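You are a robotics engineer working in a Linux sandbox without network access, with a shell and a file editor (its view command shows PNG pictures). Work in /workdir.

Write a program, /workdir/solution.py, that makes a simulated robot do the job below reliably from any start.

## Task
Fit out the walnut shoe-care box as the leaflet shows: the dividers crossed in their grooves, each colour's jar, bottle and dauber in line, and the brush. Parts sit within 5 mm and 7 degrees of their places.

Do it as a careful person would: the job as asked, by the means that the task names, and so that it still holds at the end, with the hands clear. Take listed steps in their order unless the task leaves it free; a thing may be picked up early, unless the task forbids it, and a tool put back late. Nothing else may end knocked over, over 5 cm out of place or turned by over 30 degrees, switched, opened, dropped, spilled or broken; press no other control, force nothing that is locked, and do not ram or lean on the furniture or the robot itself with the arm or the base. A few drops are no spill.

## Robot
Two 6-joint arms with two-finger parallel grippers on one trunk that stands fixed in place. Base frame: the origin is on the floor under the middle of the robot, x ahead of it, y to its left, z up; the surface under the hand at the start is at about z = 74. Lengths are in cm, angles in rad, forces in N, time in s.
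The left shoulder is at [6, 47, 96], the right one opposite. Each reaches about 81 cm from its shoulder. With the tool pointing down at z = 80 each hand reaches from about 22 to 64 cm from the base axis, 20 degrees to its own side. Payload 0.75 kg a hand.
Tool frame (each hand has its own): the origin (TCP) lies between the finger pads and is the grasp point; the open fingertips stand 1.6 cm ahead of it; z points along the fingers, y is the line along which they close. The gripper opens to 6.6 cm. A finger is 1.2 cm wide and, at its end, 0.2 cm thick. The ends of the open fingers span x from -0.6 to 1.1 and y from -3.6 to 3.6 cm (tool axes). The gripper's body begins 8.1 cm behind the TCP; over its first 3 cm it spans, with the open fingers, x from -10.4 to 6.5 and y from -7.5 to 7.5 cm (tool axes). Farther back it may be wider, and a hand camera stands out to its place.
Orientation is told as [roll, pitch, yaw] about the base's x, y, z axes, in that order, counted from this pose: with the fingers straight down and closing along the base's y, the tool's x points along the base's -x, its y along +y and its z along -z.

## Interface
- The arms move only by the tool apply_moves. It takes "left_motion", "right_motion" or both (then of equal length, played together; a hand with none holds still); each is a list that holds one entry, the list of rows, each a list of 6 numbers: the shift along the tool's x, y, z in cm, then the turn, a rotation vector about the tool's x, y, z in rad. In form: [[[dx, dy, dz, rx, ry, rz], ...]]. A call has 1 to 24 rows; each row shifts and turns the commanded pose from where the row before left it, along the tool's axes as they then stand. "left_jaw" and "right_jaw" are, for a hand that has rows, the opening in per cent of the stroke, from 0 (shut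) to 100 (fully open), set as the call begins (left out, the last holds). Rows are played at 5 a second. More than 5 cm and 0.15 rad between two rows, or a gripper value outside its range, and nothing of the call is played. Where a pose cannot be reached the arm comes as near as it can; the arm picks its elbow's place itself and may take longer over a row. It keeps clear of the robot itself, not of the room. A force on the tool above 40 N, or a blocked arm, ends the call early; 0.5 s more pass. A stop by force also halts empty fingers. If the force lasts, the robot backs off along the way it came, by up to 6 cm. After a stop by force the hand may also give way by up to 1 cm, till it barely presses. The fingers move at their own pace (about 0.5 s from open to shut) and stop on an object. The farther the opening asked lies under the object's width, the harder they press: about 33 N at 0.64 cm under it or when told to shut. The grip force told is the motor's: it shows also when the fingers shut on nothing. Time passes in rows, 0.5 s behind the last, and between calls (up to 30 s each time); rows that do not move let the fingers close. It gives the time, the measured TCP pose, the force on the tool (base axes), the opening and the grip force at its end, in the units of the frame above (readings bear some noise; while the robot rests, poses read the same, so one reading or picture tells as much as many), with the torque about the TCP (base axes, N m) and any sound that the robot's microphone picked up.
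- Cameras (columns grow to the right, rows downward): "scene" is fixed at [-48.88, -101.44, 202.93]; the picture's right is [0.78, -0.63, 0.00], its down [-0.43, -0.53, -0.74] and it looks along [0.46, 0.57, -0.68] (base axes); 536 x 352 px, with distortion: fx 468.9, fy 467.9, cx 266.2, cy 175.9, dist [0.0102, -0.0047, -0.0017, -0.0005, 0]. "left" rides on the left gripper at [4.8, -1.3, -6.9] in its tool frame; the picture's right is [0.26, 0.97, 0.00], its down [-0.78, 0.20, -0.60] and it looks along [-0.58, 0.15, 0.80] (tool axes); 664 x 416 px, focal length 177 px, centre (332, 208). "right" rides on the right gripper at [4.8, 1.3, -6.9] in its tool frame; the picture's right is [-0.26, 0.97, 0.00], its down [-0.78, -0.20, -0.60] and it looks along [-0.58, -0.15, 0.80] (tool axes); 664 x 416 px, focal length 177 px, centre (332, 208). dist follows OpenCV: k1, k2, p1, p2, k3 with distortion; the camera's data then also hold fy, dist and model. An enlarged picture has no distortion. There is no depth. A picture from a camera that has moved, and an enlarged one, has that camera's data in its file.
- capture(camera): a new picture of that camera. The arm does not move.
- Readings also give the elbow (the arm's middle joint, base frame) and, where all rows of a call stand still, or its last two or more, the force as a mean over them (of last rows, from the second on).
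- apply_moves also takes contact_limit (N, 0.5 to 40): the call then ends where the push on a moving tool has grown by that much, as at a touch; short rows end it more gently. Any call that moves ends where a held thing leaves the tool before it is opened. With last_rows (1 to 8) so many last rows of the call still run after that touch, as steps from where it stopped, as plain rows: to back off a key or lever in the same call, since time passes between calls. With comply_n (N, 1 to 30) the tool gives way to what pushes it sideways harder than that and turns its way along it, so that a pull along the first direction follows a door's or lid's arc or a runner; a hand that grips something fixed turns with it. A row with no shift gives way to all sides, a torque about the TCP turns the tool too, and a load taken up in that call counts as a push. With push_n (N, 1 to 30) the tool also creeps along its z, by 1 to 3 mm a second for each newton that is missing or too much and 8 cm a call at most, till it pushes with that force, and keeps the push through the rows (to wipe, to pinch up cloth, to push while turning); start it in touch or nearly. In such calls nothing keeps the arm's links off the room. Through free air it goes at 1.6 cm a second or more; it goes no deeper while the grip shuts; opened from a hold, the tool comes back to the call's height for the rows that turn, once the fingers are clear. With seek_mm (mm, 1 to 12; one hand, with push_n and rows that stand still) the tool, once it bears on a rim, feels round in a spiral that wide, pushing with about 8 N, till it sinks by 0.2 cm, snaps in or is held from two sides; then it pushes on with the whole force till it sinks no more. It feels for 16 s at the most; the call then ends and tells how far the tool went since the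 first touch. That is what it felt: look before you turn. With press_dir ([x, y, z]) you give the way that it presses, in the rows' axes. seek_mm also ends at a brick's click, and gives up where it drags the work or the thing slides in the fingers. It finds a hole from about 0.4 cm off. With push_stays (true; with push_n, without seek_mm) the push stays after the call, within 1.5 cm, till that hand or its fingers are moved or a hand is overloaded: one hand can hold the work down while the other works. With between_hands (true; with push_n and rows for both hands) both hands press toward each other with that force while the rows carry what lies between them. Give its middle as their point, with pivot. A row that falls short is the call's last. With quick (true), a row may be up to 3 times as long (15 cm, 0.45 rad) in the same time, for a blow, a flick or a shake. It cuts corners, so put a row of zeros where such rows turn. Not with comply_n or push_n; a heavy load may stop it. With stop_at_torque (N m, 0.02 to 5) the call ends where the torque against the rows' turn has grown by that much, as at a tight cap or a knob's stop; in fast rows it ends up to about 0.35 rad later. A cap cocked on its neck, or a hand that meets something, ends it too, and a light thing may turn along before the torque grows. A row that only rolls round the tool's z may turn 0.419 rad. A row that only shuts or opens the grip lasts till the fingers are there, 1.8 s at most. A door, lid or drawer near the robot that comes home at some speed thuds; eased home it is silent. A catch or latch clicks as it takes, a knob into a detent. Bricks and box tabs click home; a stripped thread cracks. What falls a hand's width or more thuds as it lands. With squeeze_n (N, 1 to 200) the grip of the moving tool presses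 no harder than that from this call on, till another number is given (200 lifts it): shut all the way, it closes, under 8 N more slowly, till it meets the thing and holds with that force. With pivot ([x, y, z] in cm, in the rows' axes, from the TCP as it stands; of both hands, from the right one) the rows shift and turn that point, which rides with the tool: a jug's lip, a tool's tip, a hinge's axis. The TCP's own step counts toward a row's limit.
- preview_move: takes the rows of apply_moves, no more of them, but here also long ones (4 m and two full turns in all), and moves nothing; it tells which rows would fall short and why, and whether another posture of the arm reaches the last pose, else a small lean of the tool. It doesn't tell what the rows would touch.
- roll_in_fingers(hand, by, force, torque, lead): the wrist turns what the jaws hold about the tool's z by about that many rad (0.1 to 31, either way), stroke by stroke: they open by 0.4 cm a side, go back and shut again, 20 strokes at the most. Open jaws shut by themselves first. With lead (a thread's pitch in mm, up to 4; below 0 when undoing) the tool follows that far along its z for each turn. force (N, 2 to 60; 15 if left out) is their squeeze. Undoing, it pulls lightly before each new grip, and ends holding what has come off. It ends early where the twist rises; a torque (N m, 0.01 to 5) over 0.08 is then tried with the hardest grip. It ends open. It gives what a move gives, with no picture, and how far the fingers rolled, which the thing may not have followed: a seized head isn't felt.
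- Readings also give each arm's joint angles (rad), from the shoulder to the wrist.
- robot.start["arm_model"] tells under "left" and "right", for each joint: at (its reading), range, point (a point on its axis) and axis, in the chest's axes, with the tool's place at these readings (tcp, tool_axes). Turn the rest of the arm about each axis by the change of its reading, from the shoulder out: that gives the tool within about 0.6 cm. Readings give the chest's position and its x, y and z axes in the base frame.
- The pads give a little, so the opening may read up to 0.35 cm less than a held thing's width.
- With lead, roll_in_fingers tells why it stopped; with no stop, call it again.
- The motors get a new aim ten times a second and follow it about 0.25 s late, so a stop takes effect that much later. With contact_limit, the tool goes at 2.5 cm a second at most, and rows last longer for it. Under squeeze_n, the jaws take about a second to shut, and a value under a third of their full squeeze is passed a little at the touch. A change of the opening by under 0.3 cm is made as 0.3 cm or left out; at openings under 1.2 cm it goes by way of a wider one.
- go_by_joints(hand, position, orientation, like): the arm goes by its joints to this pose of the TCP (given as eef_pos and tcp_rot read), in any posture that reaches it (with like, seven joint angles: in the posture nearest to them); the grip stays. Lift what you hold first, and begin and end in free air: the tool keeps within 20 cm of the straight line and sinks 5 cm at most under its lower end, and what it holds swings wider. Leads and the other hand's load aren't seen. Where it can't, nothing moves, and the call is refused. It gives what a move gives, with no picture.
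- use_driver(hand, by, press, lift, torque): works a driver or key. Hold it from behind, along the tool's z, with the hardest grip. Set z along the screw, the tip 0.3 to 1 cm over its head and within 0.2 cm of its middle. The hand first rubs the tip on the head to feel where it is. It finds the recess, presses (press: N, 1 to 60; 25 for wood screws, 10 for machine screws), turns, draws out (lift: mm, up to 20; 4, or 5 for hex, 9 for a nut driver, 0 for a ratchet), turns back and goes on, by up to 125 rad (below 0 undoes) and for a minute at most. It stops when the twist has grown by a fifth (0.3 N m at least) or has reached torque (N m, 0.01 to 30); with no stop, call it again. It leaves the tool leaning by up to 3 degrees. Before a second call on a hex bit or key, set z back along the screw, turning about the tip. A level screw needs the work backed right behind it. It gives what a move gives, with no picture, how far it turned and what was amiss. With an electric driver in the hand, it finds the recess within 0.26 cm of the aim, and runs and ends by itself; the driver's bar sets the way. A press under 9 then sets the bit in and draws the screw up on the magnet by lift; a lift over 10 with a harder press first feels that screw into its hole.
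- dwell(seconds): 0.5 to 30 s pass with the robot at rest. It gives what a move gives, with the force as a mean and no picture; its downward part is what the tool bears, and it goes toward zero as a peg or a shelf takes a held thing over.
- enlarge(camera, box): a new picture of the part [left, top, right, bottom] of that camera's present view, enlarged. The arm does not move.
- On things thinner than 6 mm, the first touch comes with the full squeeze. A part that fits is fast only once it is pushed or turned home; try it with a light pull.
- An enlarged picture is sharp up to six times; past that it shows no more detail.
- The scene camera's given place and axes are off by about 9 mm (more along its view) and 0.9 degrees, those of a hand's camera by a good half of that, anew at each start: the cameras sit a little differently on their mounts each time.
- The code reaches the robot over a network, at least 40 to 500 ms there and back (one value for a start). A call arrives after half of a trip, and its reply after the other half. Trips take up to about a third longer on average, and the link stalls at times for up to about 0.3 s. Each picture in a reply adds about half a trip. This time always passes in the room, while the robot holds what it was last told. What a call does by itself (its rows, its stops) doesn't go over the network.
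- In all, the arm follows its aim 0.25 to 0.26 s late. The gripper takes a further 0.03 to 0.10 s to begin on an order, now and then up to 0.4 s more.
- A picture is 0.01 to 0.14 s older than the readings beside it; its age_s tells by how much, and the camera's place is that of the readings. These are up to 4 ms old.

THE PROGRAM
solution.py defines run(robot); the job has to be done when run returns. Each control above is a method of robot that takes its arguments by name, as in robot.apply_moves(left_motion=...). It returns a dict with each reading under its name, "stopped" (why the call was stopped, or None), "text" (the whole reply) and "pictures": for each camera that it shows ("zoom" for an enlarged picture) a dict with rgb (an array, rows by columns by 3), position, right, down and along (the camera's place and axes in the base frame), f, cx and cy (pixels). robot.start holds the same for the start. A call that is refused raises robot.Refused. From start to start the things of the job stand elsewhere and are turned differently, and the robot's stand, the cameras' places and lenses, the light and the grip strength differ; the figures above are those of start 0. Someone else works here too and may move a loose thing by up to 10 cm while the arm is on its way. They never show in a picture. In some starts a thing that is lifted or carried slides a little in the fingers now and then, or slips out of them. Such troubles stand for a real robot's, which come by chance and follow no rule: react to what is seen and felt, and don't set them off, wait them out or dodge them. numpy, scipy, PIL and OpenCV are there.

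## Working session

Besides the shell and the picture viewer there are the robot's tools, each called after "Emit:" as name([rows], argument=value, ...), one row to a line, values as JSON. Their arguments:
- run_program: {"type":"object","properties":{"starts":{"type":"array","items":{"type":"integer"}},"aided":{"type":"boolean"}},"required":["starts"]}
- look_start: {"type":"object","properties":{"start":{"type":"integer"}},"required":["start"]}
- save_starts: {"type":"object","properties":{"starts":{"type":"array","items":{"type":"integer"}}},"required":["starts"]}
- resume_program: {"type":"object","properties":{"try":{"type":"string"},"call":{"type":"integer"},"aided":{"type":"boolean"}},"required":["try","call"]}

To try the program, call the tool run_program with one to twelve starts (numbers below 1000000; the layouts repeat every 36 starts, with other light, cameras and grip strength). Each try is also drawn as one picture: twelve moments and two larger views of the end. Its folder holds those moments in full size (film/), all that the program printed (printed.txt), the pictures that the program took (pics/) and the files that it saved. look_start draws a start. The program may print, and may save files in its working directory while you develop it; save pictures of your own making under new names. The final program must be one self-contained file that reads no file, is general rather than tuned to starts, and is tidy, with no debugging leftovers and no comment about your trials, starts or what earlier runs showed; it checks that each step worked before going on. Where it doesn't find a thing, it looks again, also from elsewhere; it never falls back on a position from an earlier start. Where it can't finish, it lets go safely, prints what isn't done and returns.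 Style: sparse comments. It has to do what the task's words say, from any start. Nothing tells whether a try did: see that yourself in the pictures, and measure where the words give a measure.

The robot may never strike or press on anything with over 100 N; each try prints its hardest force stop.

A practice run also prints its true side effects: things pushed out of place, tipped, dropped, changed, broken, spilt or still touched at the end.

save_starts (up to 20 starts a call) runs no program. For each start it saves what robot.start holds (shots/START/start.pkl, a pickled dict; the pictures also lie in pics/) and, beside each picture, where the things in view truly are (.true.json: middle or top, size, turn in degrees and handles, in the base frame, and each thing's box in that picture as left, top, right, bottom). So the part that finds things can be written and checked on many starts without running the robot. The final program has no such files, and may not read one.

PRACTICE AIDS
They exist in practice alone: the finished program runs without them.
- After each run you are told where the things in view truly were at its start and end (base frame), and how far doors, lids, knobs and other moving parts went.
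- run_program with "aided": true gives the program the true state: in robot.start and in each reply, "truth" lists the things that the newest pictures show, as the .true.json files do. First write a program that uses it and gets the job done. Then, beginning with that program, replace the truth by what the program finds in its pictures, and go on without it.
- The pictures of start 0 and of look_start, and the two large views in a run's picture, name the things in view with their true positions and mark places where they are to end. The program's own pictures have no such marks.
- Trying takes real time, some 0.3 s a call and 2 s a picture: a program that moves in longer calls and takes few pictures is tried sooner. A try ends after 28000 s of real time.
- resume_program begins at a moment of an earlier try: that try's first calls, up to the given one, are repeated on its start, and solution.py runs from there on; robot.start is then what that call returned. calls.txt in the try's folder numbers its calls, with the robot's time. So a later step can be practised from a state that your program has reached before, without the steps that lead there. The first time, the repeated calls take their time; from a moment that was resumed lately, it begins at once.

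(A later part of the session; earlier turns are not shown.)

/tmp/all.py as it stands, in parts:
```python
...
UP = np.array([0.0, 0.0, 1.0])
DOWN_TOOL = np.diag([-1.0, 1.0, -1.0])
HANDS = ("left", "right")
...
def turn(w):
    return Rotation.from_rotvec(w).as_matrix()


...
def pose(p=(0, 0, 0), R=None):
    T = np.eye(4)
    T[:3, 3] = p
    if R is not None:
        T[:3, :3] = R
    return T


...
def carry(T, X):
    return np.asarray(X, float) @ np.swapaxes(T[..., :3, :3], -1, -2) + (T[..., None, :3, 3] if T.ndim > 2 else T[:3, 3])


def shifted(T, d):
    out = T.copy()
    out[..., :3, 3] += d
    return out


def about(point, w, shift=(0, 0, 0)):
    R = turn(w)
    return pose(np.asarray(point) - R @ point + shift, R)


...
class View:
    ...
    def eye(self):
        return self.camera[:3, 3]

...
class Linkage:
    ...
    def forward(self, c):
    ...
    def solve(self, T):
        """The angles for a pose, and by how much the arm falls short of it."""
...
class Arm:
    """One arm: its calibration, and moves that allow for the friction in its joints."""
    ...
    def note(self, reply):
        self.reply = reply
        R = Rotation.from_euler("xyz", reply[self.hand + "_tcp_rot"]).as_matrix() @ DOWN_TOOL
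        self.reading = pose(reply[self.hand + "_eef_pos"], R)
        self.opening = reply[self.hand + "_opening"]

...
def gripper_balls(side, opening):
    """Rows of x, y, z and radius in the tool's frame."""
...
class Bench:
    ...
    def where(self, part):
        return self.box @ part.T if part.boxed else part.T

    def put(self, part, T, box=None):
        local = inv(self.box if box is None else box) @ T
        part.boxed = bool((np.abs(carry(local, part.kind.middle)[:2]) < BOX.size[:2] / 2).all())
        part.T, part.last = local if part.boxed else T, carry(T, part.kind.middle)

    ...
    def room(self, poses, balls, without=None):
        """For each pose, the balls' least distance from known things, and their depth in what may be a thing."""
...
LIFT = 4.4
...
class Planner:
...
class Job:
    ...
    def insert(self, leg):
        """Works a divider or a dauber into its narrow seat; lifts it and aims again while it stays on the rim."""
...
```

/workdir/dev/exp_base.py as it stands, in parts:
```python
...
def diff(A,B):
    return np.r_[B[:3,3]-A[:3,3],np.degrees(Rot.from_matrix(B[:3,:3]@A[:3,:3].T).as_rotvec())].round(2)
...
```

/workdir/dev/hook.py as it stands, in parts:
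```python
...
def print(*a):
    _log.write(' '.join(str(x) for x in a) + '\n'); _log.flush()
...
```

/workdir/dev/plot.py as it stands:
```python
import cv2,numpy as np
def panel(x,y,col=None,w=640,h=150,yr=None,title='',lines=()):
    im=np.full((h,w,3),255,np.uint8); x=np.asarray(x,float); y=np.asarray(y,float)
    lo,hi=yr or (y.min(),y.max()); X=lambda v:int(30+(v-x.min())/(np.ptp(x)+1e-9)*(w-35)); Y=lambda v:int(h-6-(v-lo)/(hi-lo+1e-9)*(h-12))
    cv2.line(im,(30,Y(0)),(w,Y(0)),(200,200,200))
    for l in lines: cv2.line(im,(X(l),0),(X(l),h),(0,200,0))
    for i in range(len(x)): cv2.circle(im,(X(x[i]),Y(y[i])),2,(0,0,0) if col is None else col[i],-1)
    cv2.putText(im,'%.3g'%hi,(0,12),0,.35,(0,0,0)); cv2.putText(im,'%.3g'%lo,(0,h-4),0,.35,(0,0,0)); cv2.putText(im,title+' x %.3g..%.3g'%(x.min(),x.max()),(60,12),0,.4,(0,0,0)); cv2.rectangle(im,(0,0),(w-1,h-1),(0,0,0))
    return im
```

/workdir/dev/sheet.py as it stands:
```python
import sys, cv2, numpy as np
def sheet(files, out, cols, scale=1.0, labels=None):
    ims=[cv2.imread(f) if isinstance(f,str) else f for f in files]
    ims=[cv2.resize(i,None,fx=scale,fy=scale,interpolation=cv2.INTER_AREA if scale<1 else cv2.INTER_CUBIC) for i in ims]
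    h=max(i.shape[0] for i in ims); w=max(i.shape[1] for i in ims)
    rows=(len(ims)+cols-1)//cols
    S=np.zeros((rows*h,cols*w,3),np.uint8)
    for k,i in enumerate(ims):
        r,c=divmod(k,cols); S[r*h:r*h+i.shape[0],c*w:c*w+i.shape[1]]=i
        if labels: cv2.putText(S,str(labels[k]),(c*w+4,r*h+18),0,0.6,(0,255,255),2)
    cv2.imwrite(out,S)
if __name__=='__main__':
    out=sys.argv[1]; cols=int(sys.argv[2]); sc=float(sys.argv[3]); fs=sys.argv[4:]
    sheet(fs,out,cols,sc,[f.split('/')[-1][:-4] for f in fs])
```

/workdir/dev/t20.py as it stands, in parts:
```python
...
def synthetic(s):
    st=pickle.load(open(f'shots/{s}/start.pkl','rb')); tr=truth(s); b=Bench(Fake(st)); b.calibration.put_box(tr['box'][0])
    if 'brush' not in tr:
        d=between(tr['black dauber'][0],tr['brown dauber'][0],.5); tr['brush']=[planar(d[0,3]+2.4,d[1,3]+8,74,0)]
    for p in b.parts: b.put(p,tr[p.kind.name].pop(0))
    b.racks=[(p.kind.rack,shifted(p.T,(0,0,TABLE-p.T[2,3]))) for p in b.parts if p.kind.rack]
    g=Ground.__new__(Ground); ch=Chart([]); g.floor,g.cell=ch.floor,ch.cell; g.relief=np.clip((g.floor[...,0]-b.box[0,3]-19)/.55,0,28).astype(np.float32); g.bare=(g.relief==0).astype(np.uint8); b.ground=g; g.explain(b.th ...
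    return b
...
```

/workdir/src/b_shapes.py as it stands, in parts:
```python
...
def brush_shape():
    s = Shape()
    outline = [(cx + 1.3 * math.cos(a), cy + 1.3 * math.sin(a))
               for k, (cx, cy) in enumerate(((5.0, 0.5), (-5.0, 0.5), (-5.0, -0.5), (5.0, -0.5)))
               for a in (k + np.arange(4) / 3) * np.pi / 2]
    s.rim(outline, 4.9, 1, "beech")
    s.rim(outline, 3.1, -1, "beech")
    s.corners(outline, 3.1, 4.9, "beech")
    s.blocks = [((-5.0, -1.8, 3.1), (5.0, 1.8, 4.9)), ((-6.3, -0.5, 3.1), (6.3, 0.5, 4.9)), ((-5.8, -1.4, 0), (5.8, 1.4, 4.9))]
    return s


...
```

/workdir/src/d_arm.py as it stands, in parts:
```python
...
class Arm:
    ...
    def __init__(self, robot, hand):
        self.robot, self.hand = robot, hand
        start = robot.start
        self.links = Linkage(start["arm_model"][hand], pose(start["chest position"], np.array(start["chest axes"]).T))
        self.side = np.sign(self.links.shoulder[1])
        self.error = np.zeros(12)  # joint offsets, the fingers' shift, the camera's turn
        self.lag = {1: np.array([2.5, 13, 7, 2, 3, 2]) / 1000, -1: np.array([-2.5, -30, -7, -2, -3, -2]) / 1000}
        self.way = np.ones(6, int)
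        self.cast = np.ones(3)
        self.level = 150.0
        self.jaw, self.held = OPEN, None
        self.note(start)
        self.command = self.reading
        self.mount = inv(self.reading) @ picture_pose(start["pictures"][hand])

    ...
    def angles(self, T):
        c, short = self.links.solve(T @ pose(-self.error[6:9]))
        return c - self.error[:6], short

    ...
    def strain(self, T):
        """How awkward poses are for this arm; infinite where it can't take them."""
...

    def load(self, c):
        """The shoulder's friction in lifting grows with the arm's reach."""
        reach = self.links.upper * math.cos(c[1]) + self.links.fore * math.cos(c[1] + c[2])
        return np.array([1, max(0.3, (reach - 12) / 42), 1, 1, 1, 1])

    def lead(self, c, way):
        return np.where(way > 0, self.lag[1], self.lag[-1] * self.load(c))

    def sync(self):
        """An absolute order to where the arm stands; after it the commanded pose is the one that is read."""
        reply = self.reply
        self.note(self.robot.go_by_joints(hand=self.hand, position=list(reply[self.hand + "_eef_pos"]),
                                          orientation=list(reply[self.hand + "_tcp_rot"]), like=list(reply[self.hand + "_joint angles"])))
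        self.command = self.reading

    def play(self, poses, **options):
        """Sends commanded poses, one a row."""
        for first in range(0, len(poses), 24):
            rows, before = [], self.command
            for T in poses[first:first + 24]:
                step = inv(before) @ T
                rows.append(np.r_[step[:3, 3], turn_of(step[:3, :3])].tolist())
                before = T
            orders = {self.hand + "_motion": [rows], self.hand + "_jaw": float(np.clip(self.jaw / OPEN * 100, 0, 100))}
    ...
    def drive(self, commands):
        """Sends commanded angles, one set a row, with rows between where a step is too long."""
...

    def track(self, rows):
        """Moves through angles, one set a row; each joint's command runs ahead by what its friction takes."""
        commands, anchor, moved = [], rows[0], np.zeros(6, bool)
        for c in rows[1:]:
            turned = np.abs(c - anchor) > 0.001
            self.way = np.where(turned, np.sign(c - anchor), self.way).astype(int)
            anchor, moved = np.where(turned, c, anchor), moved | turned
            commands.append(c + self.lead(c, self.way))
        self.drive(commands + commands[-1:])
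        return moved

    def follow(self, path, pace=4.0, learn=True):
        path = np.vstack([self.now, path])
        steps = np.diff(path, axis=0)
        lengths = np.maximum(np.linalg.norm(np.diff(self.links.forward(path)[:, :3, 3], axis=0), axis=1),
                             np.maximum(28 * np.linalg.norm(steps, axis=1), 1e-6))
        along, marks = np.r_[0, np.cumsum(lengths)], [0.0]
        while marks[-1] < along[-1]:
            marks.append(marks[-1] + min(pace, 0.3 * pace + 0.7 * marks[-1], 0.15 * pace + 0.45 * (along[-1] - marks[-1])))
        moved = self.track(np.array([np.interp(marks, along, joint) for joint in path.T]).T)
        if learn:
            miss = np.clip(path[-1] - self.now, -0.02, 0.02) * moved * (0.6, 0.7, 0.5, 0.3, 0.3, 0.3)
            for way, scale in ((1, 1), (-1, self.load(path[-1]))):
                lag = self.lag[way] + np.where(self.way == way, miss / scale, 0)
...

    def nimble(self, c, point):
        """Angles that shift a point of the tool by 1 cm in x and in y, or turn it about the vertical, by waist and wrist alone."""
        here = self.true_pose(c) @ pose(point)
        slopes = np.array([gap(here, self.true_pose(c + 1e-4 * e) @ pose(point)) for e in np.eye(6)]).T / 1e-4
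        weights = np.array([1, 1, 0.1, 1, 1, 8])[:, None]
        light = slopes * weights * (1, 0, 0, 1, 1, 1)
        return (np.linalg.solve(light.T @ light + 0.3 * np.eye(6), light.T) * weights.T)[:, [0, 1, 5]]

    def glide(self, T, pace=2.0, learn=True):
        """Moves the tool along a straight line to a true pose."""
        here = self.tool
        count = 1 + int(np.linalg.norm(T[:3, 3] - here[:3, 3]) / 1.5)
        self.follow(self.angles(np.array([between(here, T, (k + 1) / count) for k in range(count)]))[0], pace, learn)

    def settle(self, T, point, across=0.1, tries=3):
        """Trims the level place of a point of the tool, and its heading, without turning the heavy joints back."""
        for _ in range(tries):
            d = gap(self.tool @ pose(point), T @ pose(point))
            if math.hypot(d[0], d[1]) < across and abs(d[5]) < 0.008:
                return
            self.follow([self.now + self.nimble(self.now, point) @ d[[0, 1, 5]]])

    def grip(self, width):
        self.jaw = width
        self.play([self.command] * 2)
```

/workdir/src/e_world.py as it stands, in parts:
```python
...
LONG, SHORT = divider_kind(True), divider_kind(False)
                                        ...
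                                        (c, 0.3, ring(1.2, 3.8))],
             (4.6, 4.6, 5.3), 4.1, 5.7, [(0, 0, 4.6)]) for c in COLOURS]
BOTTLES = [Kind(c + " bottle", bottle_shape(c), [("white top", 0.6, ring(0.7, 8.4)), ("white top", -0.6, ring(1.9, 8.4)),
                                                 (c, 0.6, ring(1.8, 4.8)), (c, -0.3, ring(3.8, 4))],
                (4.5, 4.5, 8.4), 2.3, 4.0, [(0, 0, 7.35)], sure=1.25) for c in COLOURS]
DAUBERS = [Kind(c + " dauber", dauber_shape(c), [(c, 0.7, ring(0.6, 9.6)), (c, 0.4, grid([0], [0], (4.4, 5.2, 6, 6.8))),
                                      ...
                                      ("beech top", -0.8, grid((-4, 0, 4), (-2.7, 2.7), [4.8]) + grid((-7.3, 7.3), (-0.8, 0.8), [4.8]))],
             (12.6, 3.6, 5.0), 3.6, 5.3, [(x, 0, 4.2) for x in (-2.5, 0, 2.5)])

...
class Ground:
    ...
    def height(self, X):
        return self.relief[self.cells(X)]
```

```bash
cd /workdir; cat > dev/t23.py <<'E'
import sys,pickle,glob
sys.path.insert(0,'/workdir/dev')
from lib import *
np.set_printoptions(suppress=True,linewidth=200,precision=1)
def load(run):
    R=pickle.load(open(run+'/rec.pkl','rb'))
    class F: start=R['start']
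    arms={h:Arm(F,h) for h in HANDS}; ev={h:[] for h in HANDS}; start={h:arms[h].reading for h in HANDS}
    for i,(n,k,r) in enumerate(R['calls'],1):
        if n=='go_by_joints':
            a=arms[k['hand']]; a.note(r); a.command=a.reading; ev[a.hand].append(('sync',a.reading))
        if n=='apply_moves':
            h='left' if 'left_motion' in k else 'right'; a=arms[h]; before=a.now; M=np.eye(4); cs=[]
            for row in k[h+'_motion'][0]:
                M=M@pose(row[:3],turn(row[3:])); cs.append(a.links.solve(a.command@M)[0])
            a.command=a.command@M; a.note(r); cs=np.array(cs)
            last=cs[-1]-cs[max(0,len(cs)-4)]; tot=a.now-before
            way=np.where((np.abs(tot)>.006)&((last*tot>0)|(len(cs)<3)),np.sign(tot),0)
            f=np.linalg.norm(r[h+'_ft_force']); contact=(k[h+'_jaw']==0 and a.reading[2,3]<82+ (5 if 1.5<a.opening<2.4 else 0))
            ev[h].append(('move',M,a.now,way*(not contact),k[h+'_jaw']==0 and a.opening>2.1))
    return [(arms[h],start[h],ev[h]) for h in HANDS]
D=[x for run in glob.glob('runs/019_*') for x in load(run)]
def sim(g,gb,band0=np.array([1.2,20,4,1,3,1])/1000,mid=np.array([0,-20,0,0,0,0])/1000,first=0.6,show=False):
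    res=[]; fin=[]
    for a,C,ev in D:
        band=band0.copy(); n=0
        for e in ev:
            if e[0]=='sync': C=e[1]; n=0; continue
            _,M,now,way,heavy=e; C=C@M; c=a.links.solve(C)[0]; L=a.load(now)
            lead=way*band; lead[1]=0 if way[1]>0 else -2*band[1]*L[1]
            miss=(c-now-lead)*(way!=0)
            res.append(np.r_[np.where(way!=0,miss,np.nan),way[1],n,heavy,now[1],L[1]])
            m=np.clip(miss,-.02,.02); G=np.maximum(g,first/(1+n*.3))*np.where((np.arange(6)==1)&(way<0),0.2,1)
            C=a.links.forward(c-G*m); n+=1
            band+=gb*way*m*np.array([1,3*(way[1]<0),1,1,1,1])
        fin.append(band*1000)
    res=np.array(res); rs=lambda x:np.sqrt(np.nanmean(np.minimum(x*x,.02**2),0))*1000
    print(g,gb,'rms',rs(res[:,:6]),'shoulder down %.1f up %.1f'%(rs(res[res[:,6]>0,1]),rs(res[res[:,6]<0,1])), 'heavy mean',np.nanmean(res[res[:,8]>0,:6],0)*1000)
    if show: print(np.array(fin))
    return res
sim(0,0.03,first=0)
for g in (.05,.1,.2,.3,.5): sim(g,0.04)
res=sim(.15,.08,show=True)
E
python3 dev/t23.py
```

```text
0 0.03 rms [4.7 6.4 9.3 8.  6.6 7.1] shoulder down 7.7 up 4.6 heavy mean [-1.2  1.  -7.7  0.6 -0.3 -0.2]
0.05 0.04 rms [3.2 3.8 5.8 5.8 5.4 5.5] shoulder down 3.9 up 3.8 heavy mean [-0.9 -2.  -2.  -1.6  0.   1.1]
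0.1 0.04 rms [3.1 3.9 5.8 5.8 5.3 5.4] shoulder down 3.8 up 3.9 heavy mean [-0.8 -2.2 -1.8 -1.6 -0.   1.1]
0.2 0.04 rms [3.1 3.9 5.8 5.8 5.3 5.4] shoulder down 3.8 up 4.0 heavy mean [-0.8 -2.6 -1.6 -1.8 -0.1  1. ]
0.3 0.04 rms [3.2 4.  5.8 5.8 5.4 5.5] shoulder down 3.8 up 4.2 heavy mean [-0.8 -2.7 -1.4 -1.8 -0.2  0.9]
0.5 0.04 rms [3.3 4.2 6.  5.9 5.6 5.7] shoulder down 3.8 up 4.6 heavy mean [-0.8 -2.6 -1.  -1.9 -0.2  0.8]
0.15 0.08 rms [3.1 4.  5.8 5.8 5.4 5.5] shoulder down 3.9 up 4.1 heavy mean [-0.8 -2.3 -1.7 -1.7 -0.1  1. ]
[[ 1.6 24.1  5.   1.6  4.1  1. ]
 [ 1.3 24.5  7.9  0.8  2.9  2.3]
 [ 1.1 23.2  2.6  2.9  4.4  2.7]
 [ 1.4 21.3  3.3  1.1  4.   2.1]
 [ 1.7 28.4  6.9  2.   5.2  2.3]
 [ 1.5 27.   6.3  2.1  3.2  3.8]
 [ 0.9 21.1  4.1  1.9  6.4  2.2]
 [ 1.6 23.7  6.2  1.1  3.2  0.5]]
```

```bash
cd /workdir; cat > dev/t24.py <<'E'
import sys,pickle,glob
sys.path.insert(0,'/workdir/dev')
from lib import *
from t21 import rnd
from scipy.optimize import least_squares
np.set_printoptions(suppress=True,linewidth=200,precision=2)
eul=lambda T:Rotation.from_matrix(T[:3,:3]@DOWN_TOOL.T).as_euler('xyz')
for run in sorted(glob.glob('runs/019_*')):
  R=pickle.load(open(run+'/rec.pkl','rb'))
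  class F: start=R['start']
  arms={h:Arm(F,h) for h in HANDS}; out={h:[] for h in HANDS}; dead=set()
  for i,(n,k,r) in enumerate(R['calls'],1):
    if n=='go_by_joints': dead.add(k['hand'])
    if n=='apply_moves':
        h='left' if 'left_motion' in k else 'right'; a=arms[h]; before=a.now
        for row in k[h+'_motion'][0]: a.command=a.command@pose(row[:3],turn(row[3:]))
        a.note(r)
        if h not in dead: out[h].append((a.command,a.now,a.now-before,a.reading))
  for h in HANDS:
    if len(out[h])<80: continue
    a=arms[h]; C,N,M,RD=[np.array(x) for x in zip(*out[h])]; way=np.where(np.abs(M)>.004,np.sign(M),0)
    def res(p,r=None):
        X=about((40,0,85),p[3:6],p[:3])@C
        if r: X=np.array([r(x) for x in X])
        e=a.links.solve(X)[0]-N-way*p[6:12]; e[:,1]*=way[:,1]>0
        return e*(way!=0)
    p=least_squares(lambda p:res(p).ravel(),np.zeros(12),loss='soft_l1',f_scale=.008).x
    e=res(p); print(run,h,len(C),'delta',p[:3],p[3:6]*1000,'rms',np.sqrt((e**2).sum(0)/(way!=0).sum(0))*1000)
    X=about((40,0,85),p[3:6],p[:3])@C
    E=np.array([eul(x) for x in X]); Er=np.array([eul(x) for x in a.links.forward(N+way*p[6:12]*[1,0,1,1,1,1])])
    d=(Er-E+np.pi)%(2*np.pi)-np.pi; d-=d.mean(0)
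    for per in (.005,.01,.02,np.radians(.5),np.radians(1)):
        print('   per %.4f'%per,np.abs((d*np.exp(2j*np.pi*E/per)).mean(0))*2000)
E
python3 dev/t24.py
```

```text
runs/019_start1 left 131 delta [ 0.06 -0.1   1.37] [-17.41 -14.46   0.4 ] rms [1.78 2.83 5.2  3.77 4.42 3.99]
   per 0.0050 [4.2  0.43 0.89]
   per 0.0100 [1.85 1.88 1.3 ]
   per 0.0200 [1.46 1.17 0.58]
   per 0.0087 [3.14 4.71 0.74]
   per 0.0175 [0.55 6.53 1.51]
runs/019_start1 right 190 delta [0.32 0.11 1.37] [ 13.94 -14.76   0.97] rms [3.56 2.63 6.49 4.75 6.29 6.96]
   per 0.0050 [3.49 3.22 0.87]
   per 0.0100 [1.48 2.75 0.6 ]
   per 0.0200 [3.01 0.16 1.35]
   per 0.0087 [3.91 4.12 0.7 ]
   per 0.0175 [1.56 1.74 0.67]
runs/019_start10 right 106 delta [0.28 0.1  0.86] [  4.61 -15.52   1.4 ] rms [2.95 3.95 6.14 4.61 5.75 5.97]
   per 0.0050 [1.78 1.01 1.06]
   per 0.0100 [1.95 1.48 0.29]
   per 0.0200 [5.25 3.09 0.22]
   per 0.0087 [1.49 2.42 0.59]
   per 0.0175 [1.87 4.35 0.62]
runs/019_start5 right 112 delta [ 0.17 -0.02  0.81] [  7.54 -12.54  -1.2 ] rms [1.93 3.53 5.59 3.96 4.56 5.12]
   per 0.0050 [3.79 2.26 0.96]
   per 0.0100 [2.97 4.12 1.92]
   per 0.0200 [1.65 1.8  2.2 ]
   per 0.0087 [2.24 2.33 2.75]
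   per 0.0175 [3.17 3.12 1.15]
runs/019_start6 left 106 delta [ 0.14 -0.19  0.94] [-13.66  -7.76  -0.51] rms [1.46 2.57 5.15 3.35 4.84 4.13]
   per 0.0050 [2.11 0.89 0.06]
   per 0.0100 [0.66 1.1  0.38]
   per 0.0200 [4.03 1.39 1.27]
   per 0.0087 [1.51 3.67 0.64]
   per 0.0175 [1.96 5.01 0.79]
```

```bash
cd /workdir; cat > dev/t25.py <<'E'
import sys,pickle,glob
sys.path.insert(0,'/workdir/dev')
from lib import *
from plot import panel
np.set_printoptions(suppress=True,linewidth=200,precision=2)
eul=lambda T:Rotation.from_matrix(T[:3,:3]@DOWN_TOOL.T).as_euler('xyz')
rows=[]
for run in sorted(glob.glob('runs/019_*')+glob.glob('runs/017_*')+glob.glob('runs/018_*')):
  R=pickle.load(open(run+'/rec.pkl','rb'))
  class F: start=R['start']
  arms={h:Arm(F,h) for h in HANDS}; dead=set()
  for a in arms.values(): a.command=pose(a.reading[:3,3],DOWN_TOOL)
  for i,(n,k,r) in enumerate(R['calls'],1):
    if n=='go_by_joints': dead.add(k['hand'])
    if n=='apply_moves':
        h='left' if 'left_motion' in k else 'right'; a=arms[h]; before=a.reading
        for row in k[h+'_motion'][0]: a.command=a.command@pose(row[:3],turn(row[3:]))
        a.note(r)
        if h not in dead: rows.append(np.r_[eul(a.command),eul(a.reading),len(k[h+'_motion'][0])])
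D=np.array(rows); d=(D[:,3:6]-D[:,:3]+np.pi)%(2*np.pi)-np.pi
print(len(D),d.mean(0)*1000,d.std(0)*1000); d-=d.mean(0)
for j in range(3):
    per=np.arange(.002,.04,.00001); amp=np.abs((d[:,j]*np.exp(2j*np.pi*D[:,j]/per[:,None])).mean(1))*2000
    o=np.argsort(-amp)[:4]; print(j,per[o]*1000,amp[o],'at .01',amp[800])
cv2.imwrite('view/a.png',np.vstack([panel(D[:,j]%.01*1000,d[:,j]*1000,yr=(-25,25),h=200) for j in range(3)]))
E
python3 dev/t25.py
```

```text
1013 [-1.47 10.    1.14] [16.06 18.11  7.47]
0 [38.33 38.34 38.32 38.35] [3.24 3.24 3.24 3.24] at .01 1.4301747305784458
1 [30.01 30.02 30.   30.03] [3.35 3.35 3.35 3.34] at .01 1.2792527071401671
2 [19.16 19.15 19.17 18.76] [1.67 1.66 1.64 1.64] at .01 0.4652709418816936
```

```bash
cd /workdir; cat > dev/moved.py <<'E'
import pickle,sys,glob,numpy as np
for d in sorted(sum([glob.glob('/workdir/runs/'+a) for a in sys.argv[1:]],[])):
    R=pickle.load(open(d+'/rec.pkl','rb')); last={}; print(d[-12:]); holds=[]
    for i,(n,k,r) in enumerate([('start',{},R['start'])]+R['calls']):
        if n=='apply_moves':
            h='left' if 'left_motion' in k else 'right'; holds.append((i,np.array(r[h+'_eef_pos'])))
        for t in r.get('truth',[]):
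            if 'short' in t['name']: continue
            c=np.array(t['centre'])
            if t['name'] in last:
                j,p,yaw=last[t['name']]
                near=min([np.linalg.norm(q-p) for m,q in holds if m>=j] or [99])
                if np.linalg.norm(c-p)>0.8 and abs(c[2]-p[2])<.3 and near>4.9 and p[2]<80: print('   ',t['name'],'calls',j,i,p,c,'yaw',yaw,t['yaw'],'hand came within %.1f'%near)
            last[t['name']]=(i,c,t['yaw'])
E
python3 dev/moved.py '019_*'; cat dev/t20.py; grep -n -B6 -A8 "black bottle left score 0.0" runs/019_start1/log.txt | cut -c1-120
```

```text
s/019_start1
    black tint bottle calls 281 282 [31.1 25.7 78.2] [24.8 32.2 78.2] yaw 136.0 141.0 hand came within 9.1
/019_start10
    red polish jar calls 183 184 [ 67.4 -12.4  76.6] [68.7 -6.7 76.6] yaw -92.0 -91.0 hand came within 7.4
s/019_start5
s/019_start6
from t14 import *
from t19 import bench_of
import io,contextlib
def synthetic(s):
    st=pickle.load(open(f'shots/{s}/start.pkl','rb')); tr=truth(s); b=Bench(Fake(st)); b.calibration.put_box(tr['box'][0])
    if 'brush' not in tr:
        d=between(tr['black dauber'][0],tr['brown dauber'][0],.5); tr['brush']=[planar(d[0,3]+2.4,d[1,3]+8,74,0)]
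    for p in b.parts: b.put(p,tr[p.kind.name].pop(0))
    b.racks=[(p.kind.rack,shifted(p.T,(0,0,TABLE-p.T[2,3]))) for p in b.parts if p.kind.rack]
    g=Ground.__new__(Ground); ch=Chart([]); g.floor,g.cell=ch.floor,ch.cell; g.relief=np.clip((g.floor[...,0]-b.box[0,3]-19)/.55,0,28).astype(np.float32); g.bare=(g.relief==0).astype(np.uint8); b.ground=g; g.explain(b.things())
    return b
for s in map(int,sys.argv[1:]):
    t=time.time(); b=synthetic(s); P=Planner(b); out=[]
    for seats in STEPS:
        seats=list(seats); n=0
        while seats and n<12:
            n+=1
            leg=P.next_leg(seats)
            if leg is None: out.append('FAIL:'+','.join(x.kind.name for x in seats)); break
            lean=np.degrees(leg.part.kind.leans[[np.allclose(g,leg.grasp) for g in leg.part.kind.grasps].index(True)])
            nm=leg.part.kind.name.split(); out.append(f"{nm[0][:3]}{nm[-1][0].upper()}{leg.arm.hand[0]}{lean:.0f}:{leg.cost:.0f}"+(('>box' if leg.seat.boxed else '>tab') if leg.relay else ''))
            b.put(leg.part,b.where(leg.seat))
            if not leg.relay: leg.part.seat=leg.seat; seats.remove(leg.seat)
    print(s,b.box[:2,3].round(),f'{time.time()-t:.0f}s',' '.join(o for o in out if len(sys.argv)<8 or '>' in o or 'FAIL' in o or float(o.split(':')[1])>5))
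223-   down [-0.097 -0.064  0.015 -0.     0.01   0.005]
224-   [call 281 picture 63]
225-   box fit 0.71 313 [-0.024 -0.033 -0.001 -0.003 -0.     0.001]
226-  placed brown bottle 0.62 [ 0.101  0.028  0.007  0.003  0.011 -0.   ]
227-   [call 283 picture 64]
228-   box fit 0.73 239 [ 0.005 -0.002 -0.004 -0.001  0.002  0.002]
229:  pick black bottle left score 0.0 off [ 0.06 -0.02  0.    0.    0.    0.  ] lean 0 
230-MISHAP the black bottle isn't where it was opening 6.6 [31.7 25.4 87.2]
231-   [call 289 picture 65]
232-   box fit 0.66 296 [-0.012  0.007 -0.032  0.001  0.001 -0.   ]
233-   [call 292 picture 66]
234-   find black bottle 1.82 0.69 [25.1 32.2 73.9]
235-   [call 294 picture 67]
236-  pick black bottle left score 0.68 off [ 0.05 -0.03 -0.11  0.    0.    0.  ] lean 0 
237-   down [ 0.001  0.004  0.01  -0.003 -0.003 -0.001]
```

```bash
cd /workdir; grep -h "box fit" runs/019_*/log.txt | awk '{printf "%.1f\n",$3-0.05}' | sort | uniq -c | tr '\n' ' '; echo; grep -h "box fit" runs/019_*/log.txt | awk '$3<0.5' | head -20; echo; grep -h "held" runs/019_*/log.txt | sed 's/np.float64//g; s/[][(),]/ /g' | awk '{a=($5<0?-$5:$5)+($7<0?-$7:$7); b=($9<0?-$9:$9); if(a>0.5||b>0.06||$2<0.4) print}'; python3 - <<'E'
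import pickle,glob
for f in glob.glob('runs/019_*/rec.pkl'):
  R=pickle.load(open(f,'rb'))
  b=[t for n,k,r in R['calls'] for t in r.get('truth',[]) if 'brush' in t['name']]
  print(len(b),b[:1])
E
grep -h "work" runs/019_*/log.txt | awk '{print $2,$3}' | sort | uniq -c; sed -n 1,207p src/c_vision.py
```

```text
     22 0.5     179 0.6      83 0.7       7 0.8 

   held   0.28    0.27   93   0.25  -0.061  0.037  0.008  0.028 -0.003 
   held   0.49    0.55   89  -0.51   0.019 -0.198 -0.001 -0.159 -0.    
   held   0.66    0.73   91  -0.589 -0.124  0.215  0.016 -0.1   -0.008 
   held   0.3    0.34   95  -0.127 -0.015  0.171  0.001 -0.021 -0.    
   held   0.39    0.39   92  -0.081  0.042 -0.054 -0.003 -0.049  0.001 
   held   0.23    0.22   101   0.202 -0.062 -0.111  0.004  0.004 -0.003 
   held   0.32    0.32   91   0.266  0.035  0.079 -0.004  0.033  0.002 
   held   0.36    0.37   90  -0.011  0.006  0.021  0.006 -0.036 -0.001 
   held   0.3    0.31   78  -0.138 -0.044  0.035  0.004 -0.013 -0.    
   held   0.34    0.34   79   0.236  0.065  0.028 -0.007  0.026  0.    
   held   0.36    0.36   80  -0.159 -0.002 -0.024  0.003 -0.004  0.    
   held   0.33    0.32   79  -0.013 -0.049 -0.052  0.005 -0.004  0.    
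   held   0.31    0.32   79  -0.032 -0.12   0.053  0.011 -0.008  0.    
   held   0.39    0.39   91   0.181 -0.089 -0.015  0.008  0.019 -0.003 
   held   0.3    0.3   93   0.196  0.018 -0.018 -0.011 -0.013  0.002 
   held   0.31    0.32   94   0.298 -0.071  0.083  0.008  0.029 -0.002 
   held   0.39    0.4   76  -0.01  -0.02  -0.195 -0.001 -0.001  0.    
   held   0.65    0.75   76  -0.395  0.108  0.16  -0.012 -0.068  0.006 
58 [{'name': 'buffing brush', 'centre': [51.6, -32.3, 76.5], 'size': [4.0, 12.8, 5.0], 'yaw': -93.0, 'tilt': 0, 'foot_top_z': [74.0, 79.0]}]
0 []
0 []
0 []
      1 -0.1 -0.6
      1 -0.3 -0.7
     29 2.3 -0.3
     32 2.8 2.3
     32 3.7 2.8


# ---------------------------------------------------------------- pictures and fitting

TABLE_COLOUR = np.array([135.0, 145.0, 152.0])
# Shades of each material beside a table of the colour above, the first two as lit from the top, and the leeway of their hue.
SHADES = {
    "walnut": ([(116, 94, 85), (90, 72, 64), (60, 46, 38), (37, 29, 21), (27, 20, 12)], 0.075),
    "felt": ([(45, 71, 56), (36, 58, 45), (24, 42, 31)], 0.08),
    "pine": ([(235, 219, 185), (195, 177, 143), (132, 113, 85), (100, 82, 57), (78, 61, 39)], 0.055),
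    "beech": ([(217, 175, 117), (184, 145, 94), (129, 98, 60), (85, 62, 36)], 0.055),
    "red": ([(157, 64, 72), (142, 47, 55), (110, 35, 40), (78, 20, 22), (80, 38, 33), (58, 28, 30)], 0.1),
    "brown": ([(154, 107, 81), (140, 89, 57), (112, 70, 42), (78, 48, 26), (55, 40, 30)], 0.07),
    "blue": ([(72, 96, 170), (53, 77, 149), (38, 57, 112), (24, 37, 74), (42, 44, 62)], 0.09),
    "black": ([(68, 72, 78), (51, 52, 56), (30, 31, 32), (15, 13, 12), (38, 33, 26)], 0.06),
    "white": ([(241, 252, 261), (210, 222, 230), (155, 158, 161), (120, 121, 121)], 0.045),
    "table": ([(140, 150, 157), (118, 127, 133), (92, 98, 102)], 0.04),
    "finger": ([(38, 39, 41), (20, 21, 22), (8, 8, 8)], 0.12),
}


def hue_space(rgb):
    c = np.log(np.asarray(rgb, np.float32) + 20)
    return np.stack([c[..., 0] - c[..., 1], c[..., 2] - c[..., 1], c.mean(-1)], -1)


def sample(image, uv):
    uv = np.ascontiguousarray(uv, np.float32)
    flat = uv.reshape(-1, 2)
    padded = np.zeros((-(-len(flat) // 512) * 512, 2), np.float32)
    padded[:len(flat)] = flat
    out = cv2.remap(image, padded.reshape(-1, 512, 2), None, cv2.INTER_LINEAR, borderMode=cv2.BORDER_CONSTANT)
    return out.reshape(-1, *image.shape[2:])[:len(flat)].reshape(uv.shape[:-1] + image.shape[2:])


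def table_colour(rgb, free, leeway):
    """The commonest greyish colour of a picture."""
    pixels = cv2.blur(rgb, (3, 3))[::3, ::3][free[::3, ::3] > 0]
    d = hue_space(pixels) - hue_space(TABLE_COLOUR)
    fair = (np.abs(d[:, :2]).max(1) < leeway) & (np.abs(d[:, 2]) < 0.5)
    if fair.sum() < 300:
        return None
    pixels, d = pixels[fair], d[fair] / (0.025, 0.025, 0.15)
    seeds = d[::max(1, len(d) // 150)]
    weights = np.exp(-0.5 * ((d[None, ::4] - seeds[:, None]) ** 2).sum(-1))
    best = weights[weights.sum(1).argmax()]
    return best @ pixels[::4] / best.sum()


class View:
    """A picture, colour-balanced, with the camera's pose and the parts that the fingers leave free."""

    def __init__(self, picture, camera, gain, covers=()):
        self.camera, self.f = camera, picture["f"]
        self.centre = np.array([picture["cx"], picture["cy"]]) - 0.5
        self.rgb = cv2.GaussianBlur(picture["rgb"].astype(np.float32), (0, 0), 0.6) * np.float32(gain)
        free = np.zeros(self.rgb.shape[:2], np.uint8)
        free[3:-3, 3:-3] = 1
        free[max(0, int(self.centre[1] + 0.85 * self.f)):] = 0
        for points in covers:
            local = self.local(points)
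            local[:, 2] = np.maximum(local[:, 2], 0.3)
            hull = cv2.convexHull((self.centre + self.f * local[:, :2] / local[:, 2:]).astype(np.int32))
            cv2.fillConvexPoly(free, hull, 0)
        self.free = free.astype(np.float32)
        self.maps, self.hues = {}, None

    @property
    def eye(self):
        return self.camera[:3, 3]

    def local(self, X):
        return (X - self.eye) @ self.camera[:3, :3]

    def project(self, X):
        c = self.local(X)
        return np.where(c[..., 2:] > 0.5, self.centre + self.f * c[..., :2] / np.maximum(c[..., 2:], 0.5), -1e4)

    def sees(self, X):
        return sample(self.free, self.project(X)) > 0.99

    def likeness(self, material):
        if material not in self.maps:
            if self.hues is None:
                self.hues = hue_space(self.rgb)
            shades, leeway = SHADES[material.split()[0]]
            shades, range_ = (shades[:2], 0.16) if material.endswith(" top") else (shades, 0.22)
            scale = np.float32([1 / leeway, 1 / leeway, 1 / range_])
            nearest = np.min([cv2.transform(cv2.pow(cv2.transform(self.hues, np.c_[np.diag(scale), -scale * s]), 2),
                                            np.ones((1, 3))) for s in hue_space(shades)], axis=0)
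            self.maps[material] = 1 / (1 + (nearest / 4) ** 2)
        return self.maps[material]


class Edges:
    """The model's edges in one view, with the picture's evidence along each edge point's normal."""

    def __init__(self, view, shape, T, freedom, reach, blockers, most):
        E = shape.edges(carry(inv(T), view.eye), T[2, :3])
        X = carry(T, E[:, :3])
        keep = view.sees(X)
        for other, where in blockers:
            back = inv(where)
            keep &= ~other.hides(carry(back, X), carry(back, view.eye), -0.02)
        self.share = keep.mean() if len(keep) else 0.0
        keep = np.flatnonzero(keep)
        keep = keep[np.linspace(0, len(keep) - 1, min(most, len(keep))).astype(int)]
        E, X = E[keep], X[keep]
        self.count = len(X)
        if not self.count:
            return
        uv = view.project(X)
        along = unit(view.project(X + 0.01 * E[:, 3:6] @ T[:3, :3].T) - uv)
        normal = along[:, ::-1] * (1, -1)
        inward = view.project(X + 0.01 * E[:, 6:9] @ T[:3, :3].T) - uv
        normal *= np.where((normal * inward).sum(1) > 0, -1, 1)[:, None]
        moved = view.project(X[:, None] + 0.01 * freedom.flow(X))
        self.slope = ((moved - uv[:, None]) * normal[:, None]).sum(-1) / 0.01
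        self.pixel = view.local(X)[:, 2] / view.f
        self.points, self.uv, self.normal = X, uv, normal
        half = int(np.clip(reach * np.percentile(np.linalg.norm(self.slope, axis=1), 90), 4, 90)) + 3
        self.offsets = np.arange(-half, half + 1.0)
        line = uv[:, None] + normal[:, None] * self.offsets[:, None]
        profile = sum(sample(view.rgb, line + along[:, None] * k) for k in (-1.2, 0, 1.2)) / 3
        step = np.linalg.norm(np.roll(profile, -1, 1) - np.roll(profile, 1, 1), axis=2)
        before, after = np.roll(step, 1, 1), np.roll(step, -1, 1)
        peak = (step > before) & (step >= after) & (np.roll(sample(view.free, line), -1, 1) > 0.99)
        peak[:, :2] = peak[:, -2:] = False
        self.exact = self.offsets + 0.5 * (before - after) / np.minimum(before - 2 * step + after, -1e-6) * peak
        contrast = (step / (profile.mean(2) + 35)) ** 2
        inside = np.zeros_like(step)
        for m in np.unique(E[:, 9]).astype(int):
            rows = E[:, 9] == m
            inside[rows] = sample(view.likeness(MATERIALS[m]), line[rows])
        inner, outer = np.maximum(np.roll(inside, 1, 1), np.roll(inside, 2, 1)), np.roll(inside, -2, 1)
        self.weight = peak * contrast / (contrast + 0.015) * inner * (1 - 0.3 * outer)

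    def votes(self, blur):
        spread = np.exp(-0.5 * (np.arange(-int(3 * blur) - 1, int(3 * blur) + 2) / blur) ** 2)
        return np.minimum(cv2.filter2D(self.weight.astype(np.float32), -1, spread[None], borderType=cv2.BORDER_CONSTANT),
                          cv2.dilate(self.weight.astype(np.float32), np.ones((1, 2 * int(2 * blur) + 3))))

    def match(self, a, width):
        d = self.exact - (self.slope @ a)[:, None]
        fit = self.weight * np.exp(-0.5 * (d / width) ** 2)
        k = np.arange(self.count), fit.argmax(1)
        return d[k], fit[k]


class Fit:
    def __init__(self, motion, score, count, share, information):
        self.motion, self.score, self.count, self.share, self.information = motion, score, count, share, information


def search(sets, size, samples=1500):
    """Coarse alignment: a shrinking cloud of trial motions votes on the edge evidence."""
    cloud = RNG.normal(size=(samples, size)) * 1.1
    total = sum(e.count for e in sets)
    for _ in range(7):
        spread = np.linalg.cholesky(np.cov(cloud.T).reshape(size, size) + 1e-8 * np.eye(size))
        score = -0.004 * (cloud ** 2).sum(1)
        for e in sets:
            blur = max(0.9, 0.22 * np.median(np.linalg.norm(e.slope @ spread, axis=1)))
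            at = np.clip(np.rint(cloud @ e.slope.T - e.offsets[0]).astype(int), 0, len(e.offsets) - 1)
            score += e.votes(blur)[np.arange(e.count), at].sum(1) / total
        elite = cloud[np.argsort(-score)[:samples // 25]]
        jitter = np.linalg.cholesky(np.cov(elite.T).reshape(size, size) + 1e-8 * np.eye(size))
        cloud = elite[RNG.integers(len(elite), size=samples)] + 0.5 * RNG.normal(size=(samples, size)) @ jitter.T
        cloud[0] = elite[0]
    return cloud[0]


def fit(sights, freedom, blockers=(), coarse=True):
    """Moves the shapes in sights, a list of (view, shape, pose), as one body onto the pictures' edges."""
    size = freedom.basis.shape[1]
    a = np.zeros(size)

    def gather(reach, most):
        D = freedom.motion(a)
        here = Freedom(carry(D, freedom.centre), freedom.basis)
        sets = [Edges(view, shape, D @ T, here, reach, blockers, most) for view, shape, T in sights]
        return [e for e in sets if e.count]

    for reach in ((3.0, 1.0) if coarse else ()):
        sets = gather(reach, max(60, 260 // len(sights)))
        if sum(e.count for e in sets) < 8:
            return Fit(np.eye(4), 0.0, 0, 0.0, np.eye(size))
        for e in sets:
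            e.slope *= reach / 3
        a = a + search(sets, size) * reach / 3
    for widths in ((2.5, 2.0, 1.5, 1.5), (1.5, 1.2, 1.0, 1.0)):
        sets = gather(0.3, 900)
        if sum(e.count for e in sets) < 8:
            return Fit(np.eye(4), 0.0, 0, 0.0, np.eye(size))
        step = np.zeros(size)
        for width in widths:
            H, g, found = np.eye(size), -(a + step), 0.0
            for e in sets:
                d, w = e.match(step, width * np.maximum(1, 0.035 / e.pixel)[:, None])
                found += w.sum()
                w = w / (1.0 + (0.05 / e.pixel) ** 2)
                H += e.slope.T @ (e.slope * w[:, None])
                g += e.slope.T @ (w * d)
            step = step + np.linalg.solve(H, g)
        a = a + step
    count = sum(e.count for e in sets)
    return Fit(freedom.motion(a), found / count, count, max(e.share for e in sets), H)
```

```bash
cd /workdir; python3 - <<'E'
import re
p='/workdir/src/d_arm.py'; s=open(p).read()
s=s.replace('''        self.lag = {1: np.array([2.5, 13, 7, 2, 3, 2]) / 1000, -1: np.array([-2.5, -30, -7, -2, -3, -2]) / 1000}
        self.way = np.ones(6, int)
''','''        self.band = np.array([1.4, 23, 5, 1.5, 4, 2]) / 1000  # half of what each joint's friction swallows
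        self.lessons = 0
''')
s=s.replace('''        self.command = self.reading
        self.mount =''','''        self.command = self.links.forward(self.now + self.lead(self.now, np.zeros(6)))
        self.mount =''')
a=s.index('    def load(self, c):'); b=s.index('    def sync(self):')
s=s[:a]+'''    def lead(self, c, way):
        """How far the command has to run ahead. The shoulder's friction in lifting grows with the arm's reach."""
        reach = self.links.upper * math.cos(c[1]) + self.links.fore * math.cos(c[1] + c[2])
        lead = way * self.band
        lead[1] = (way[1] - 1) * self.band[1] * max(0.3, (reach - 12) / 42)
        return lead

    def learn(self, miss, way):
        """The commanded pose can't be read: what a free move missed by corrects its estimate, and that of the friction."""
        miss = np.clip(miss, -0.02, 0.02) * (way != 0)
        gain = np.maximum((0.3, 0.5, 0.35, 0.2, 0.2, 0.2), 0.6 / (1 + 0.3 * self.lessons))
        rate = np.full(6, 0.05)
        gain[1], rate[1] = (gain[1], 0) if way[1] > 0 else (0.08, 0.2)
        self.command = self.links.forward(self.links.solve(self.command)[0] - gain * miss)
        self.band = np.clip(self.band + rate * way * miss, 0, (0.005, 0.04, 0.012, 0.006, 0.008, 0.006))
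        self.lessons += 1

'''+s[b:]
s=s.replace('''like=list(reply[self.hand + "_joint angles"])))
        self.command = self.reading''','''like=list(reply[self.hand + "_joint angles"])))
        self.command, self.lessons = self.reading, 0''')
a=s.index('    def track(self, rows):'); b=s.index('    def nimble(')
s=s[:a]+'''    def track(self, rows):
        """Moves through angles, one set a row, and gives the way that each joint turned last."""
        commands, anchor, way = [], rows[0], np.zeros(6)
        for c in rows[1:]:
            turned = np.abs(c - anchor) > 0.001
            way, anchor = np.where(turned, np.sign(c - anchor), way), np.where(turned, c, anchor)
            commands.append(c + self.lead(c, way))
        self.drive(commands + commands[-1:])
        return way

    def follow(self, path, pace=4.0, free=True):
        path = np.vstack([self.now, path])
        steps = np.diff(path, axis=0)
        lengths = np.maximum(np.linalg.norm(np.diff(self.links.forward(path)[:, :3, 3], axis=0), axis=1),
                             np.maximum(28 * np.linalg.norm(steps, axis=1), 1e-6))
        along, marks = np.r_[0, np.cumsum(lengths)], [0.0]
        while marks[-1] < along[-1]:
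            marks.append(marks[-1] + min(pace, 0.3 * pace + 0.7 * marks[-1], 0.15 * pace + 0.45 * (along[-1] - marks[-1])))
        way = self.track(np.array([np.interp(marks, along, joint) for joint in path.T]).T)
        if free:
            self.learn(path[-1] - self.now, way)

'''+s[b:]
s=s.replace('def glide(self, T, pace=2.0, learn=True)','def glide(self, T, pace=2.0, free=True)').replace('[0], pace, learn)','[0], pace, free)')
s=s.replace('''    def grip(self, width):''','''    def height(self, T, point):
        return (carry(self.tool, point) - carry(T, point))[2]

    def descend(self, T, point, across=0.1):
        """Comes down to a pose in two steps, so that the friction is known for the last."""
        for _ in range(2):
            for rest in (0.45, 0.05, 0.0):
                if self.height(T, point) > rest + 0.15:
                    self.glide(shifted(T, rest * UP), 1.0)
            self.settle(T, point, across)
            if self.height(T, point) > -0.25:
                return
            self.glide(shifted(T, 1.0 * UP), 1.0)
        self.glide(T, 1.0)

    def grip(self, width):''')
open(p,'w').write(s)
p='/workdir/src/b_shapes.py'; s=open(p).read()
s=s.replace('''(cx + 1.3 * math.cos(a), cy + 1.3 * math.sin(a))''','''(cx + 1.4 * math.cos(a), cy + 1.4 * math.sin(a))''').replace('((5.0, 0.5), (-5.0, 0.5), (-5.0, -0.5), (5.0, -0.5))','((5.0, 0.55), (-5.0, 0.55), (-5.0, -0.55), (5.0, -0.55))')
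s=s.replace('s.blocks = [((-5.0, -1.8, 3.1), (5.0, 1.8, 4.9)), ((-6.3, -0.5, 3.1), (6.3, 0.5, 4.9)), ((-5.8, -1.4, 0), (5.8, 1.4, 4.9))]','s.blocks = [((-5.0, -1.94, 3.1), (5.0, 1.94, 4.9)), ((-6.38, -0.55, 3.1), (6.38, 0.55, 4.9)), ((-5.9, -1.5, 0), (5.9, 1.5, 4.9))]')
open(p,'w').write(s)
p='/workdir/src/e_world.py'; s=open(p).read()
s=s.replace('(12.6, 3.6, 5.0), 3.6, 5.3,','(12.8, 4.0, 5.0), 4.0, 5.7,').replace('4.1, 5.7, [(0, 0, 4.6)]','4.1, 5.7, [(0, 0, 4.75)]').replace('2.3, 4.0, [(0, 0, 7.35)]','2.3, 4.0, [(0, 0, 7.45)]')
open(p,'w').write(s)
E
cat > dev/t26.py <<'E'
sys_argv=None
import sys; sys.argv=sys.argv[:1]
from t20 import *
b=synthetic(10); P=Planner(b)
for p in b.parts:
    if p.kind in (LONG,SHORT): p.T=None
p=[p for p in b.parts if p.kind.name=='red jar'][0]; b.put(p,pose((68.4,-6.5,74)))
for arm in b.arms:
    k=p.kind; tools=p.T@k.turns[:,None]@k.grasps; c,short=arm.angles(tools); balls=gripper_balls(arm.side,k.opening); body=balls[:,3]>1.5
    ok=(short<0.3)&(c[...,4]>.1)&(np.abs(c[...,3])<2.5)&(tools[...,2,2]<-.3)
    f=b.room(tools[ok],balls[~body],p)[0] if ok.any() else []; r=b.room(tools[ok],balls[body],p)[0] if ok.any() else []
    for (i,j),ff,rr in zip(np.argwhere(ok),f,r):
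        if rr>-1.5: print(arm.hand,i*15,round(np.degrees(k.leans[j])),'short %.2f'%short[i,j],c[i,j],'fing %.2f body %.2f'%(ff,rr),arm.strain(tools[i,j]),arm.strain(shifted(tools[i,j],LIFT*UP)))
print(arm.links.low,arm.links.high,arm.links.upper,arm.links.fore,arm.links.hand)
E
python3 dev/t26.py
```

```text
right 15 48 short 0.00 [ 0.655 -0.077  0.261 -0.491  0.648  0.673] fing 2.94 body 0.88 inf inf
right 15 56 short 0.00 [ 0.667 -0.165  0.519 -0.898  0.431  1.086] fing 2.84 body -0.48 inf 1.8375351287358241
right 30 48 short 0.00 [ 0.589 -0.163  0.435 -0.109  0.464  0.142] fing 2.96 body 0.88 inf 2.2115507312798552
right 30 56 short 0.00 [ 0.591 -0.223  0.639 -0.308  0.186  0.341] fing 2.39 body -0.48 inf inf
right 45 48 short 0.00 [ 0.522 -0.131  0.369  0.383  0.545 -0.51 ] fing 2.80 body 0.91 inf 2.6841229298001332
right 45 56 short 0.00 [ 0.514 -0.199  0.59   0.808  0.313 -0.937] fing 2.25 body -0.47 inf 1.7544036773637104
right 60 56 short 0.00 [ 0.445 -0.063  0.31   0.896  0.645 -1.152] fing 2.40 body 0.57 inf inf
right 60 64 short 0.00 [ 0.43  -0.098  0.469  1.303  0.57  -1.557] fing 1.94 body 0.10 inf inf
right 195 -48 short 0.00 [ 0.657 -0.103  0.326 -0.519  0.615 -2.433] fing 2.91 body 0.38 inf inf
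right 210 -48 short 0.00 [ 0.59  -0.179  0.48  -0.117  0.435 -2.992] fing 2.48 body -0.52 inf inf
right 225 -48 short 0.00 [ 0.521 -0.149  0.42   0.406  0.515  2.604] fing 2.35 body -0.75 inf 2.5343508667473102
[-3.054 -3.19  -0.161 -3.055 -1.833 -3.053] [ 3.054 -0.153  2.911  3.054  2.198  3.055] 30.582532635682675 29.998050536088773 19.971064067838245
```

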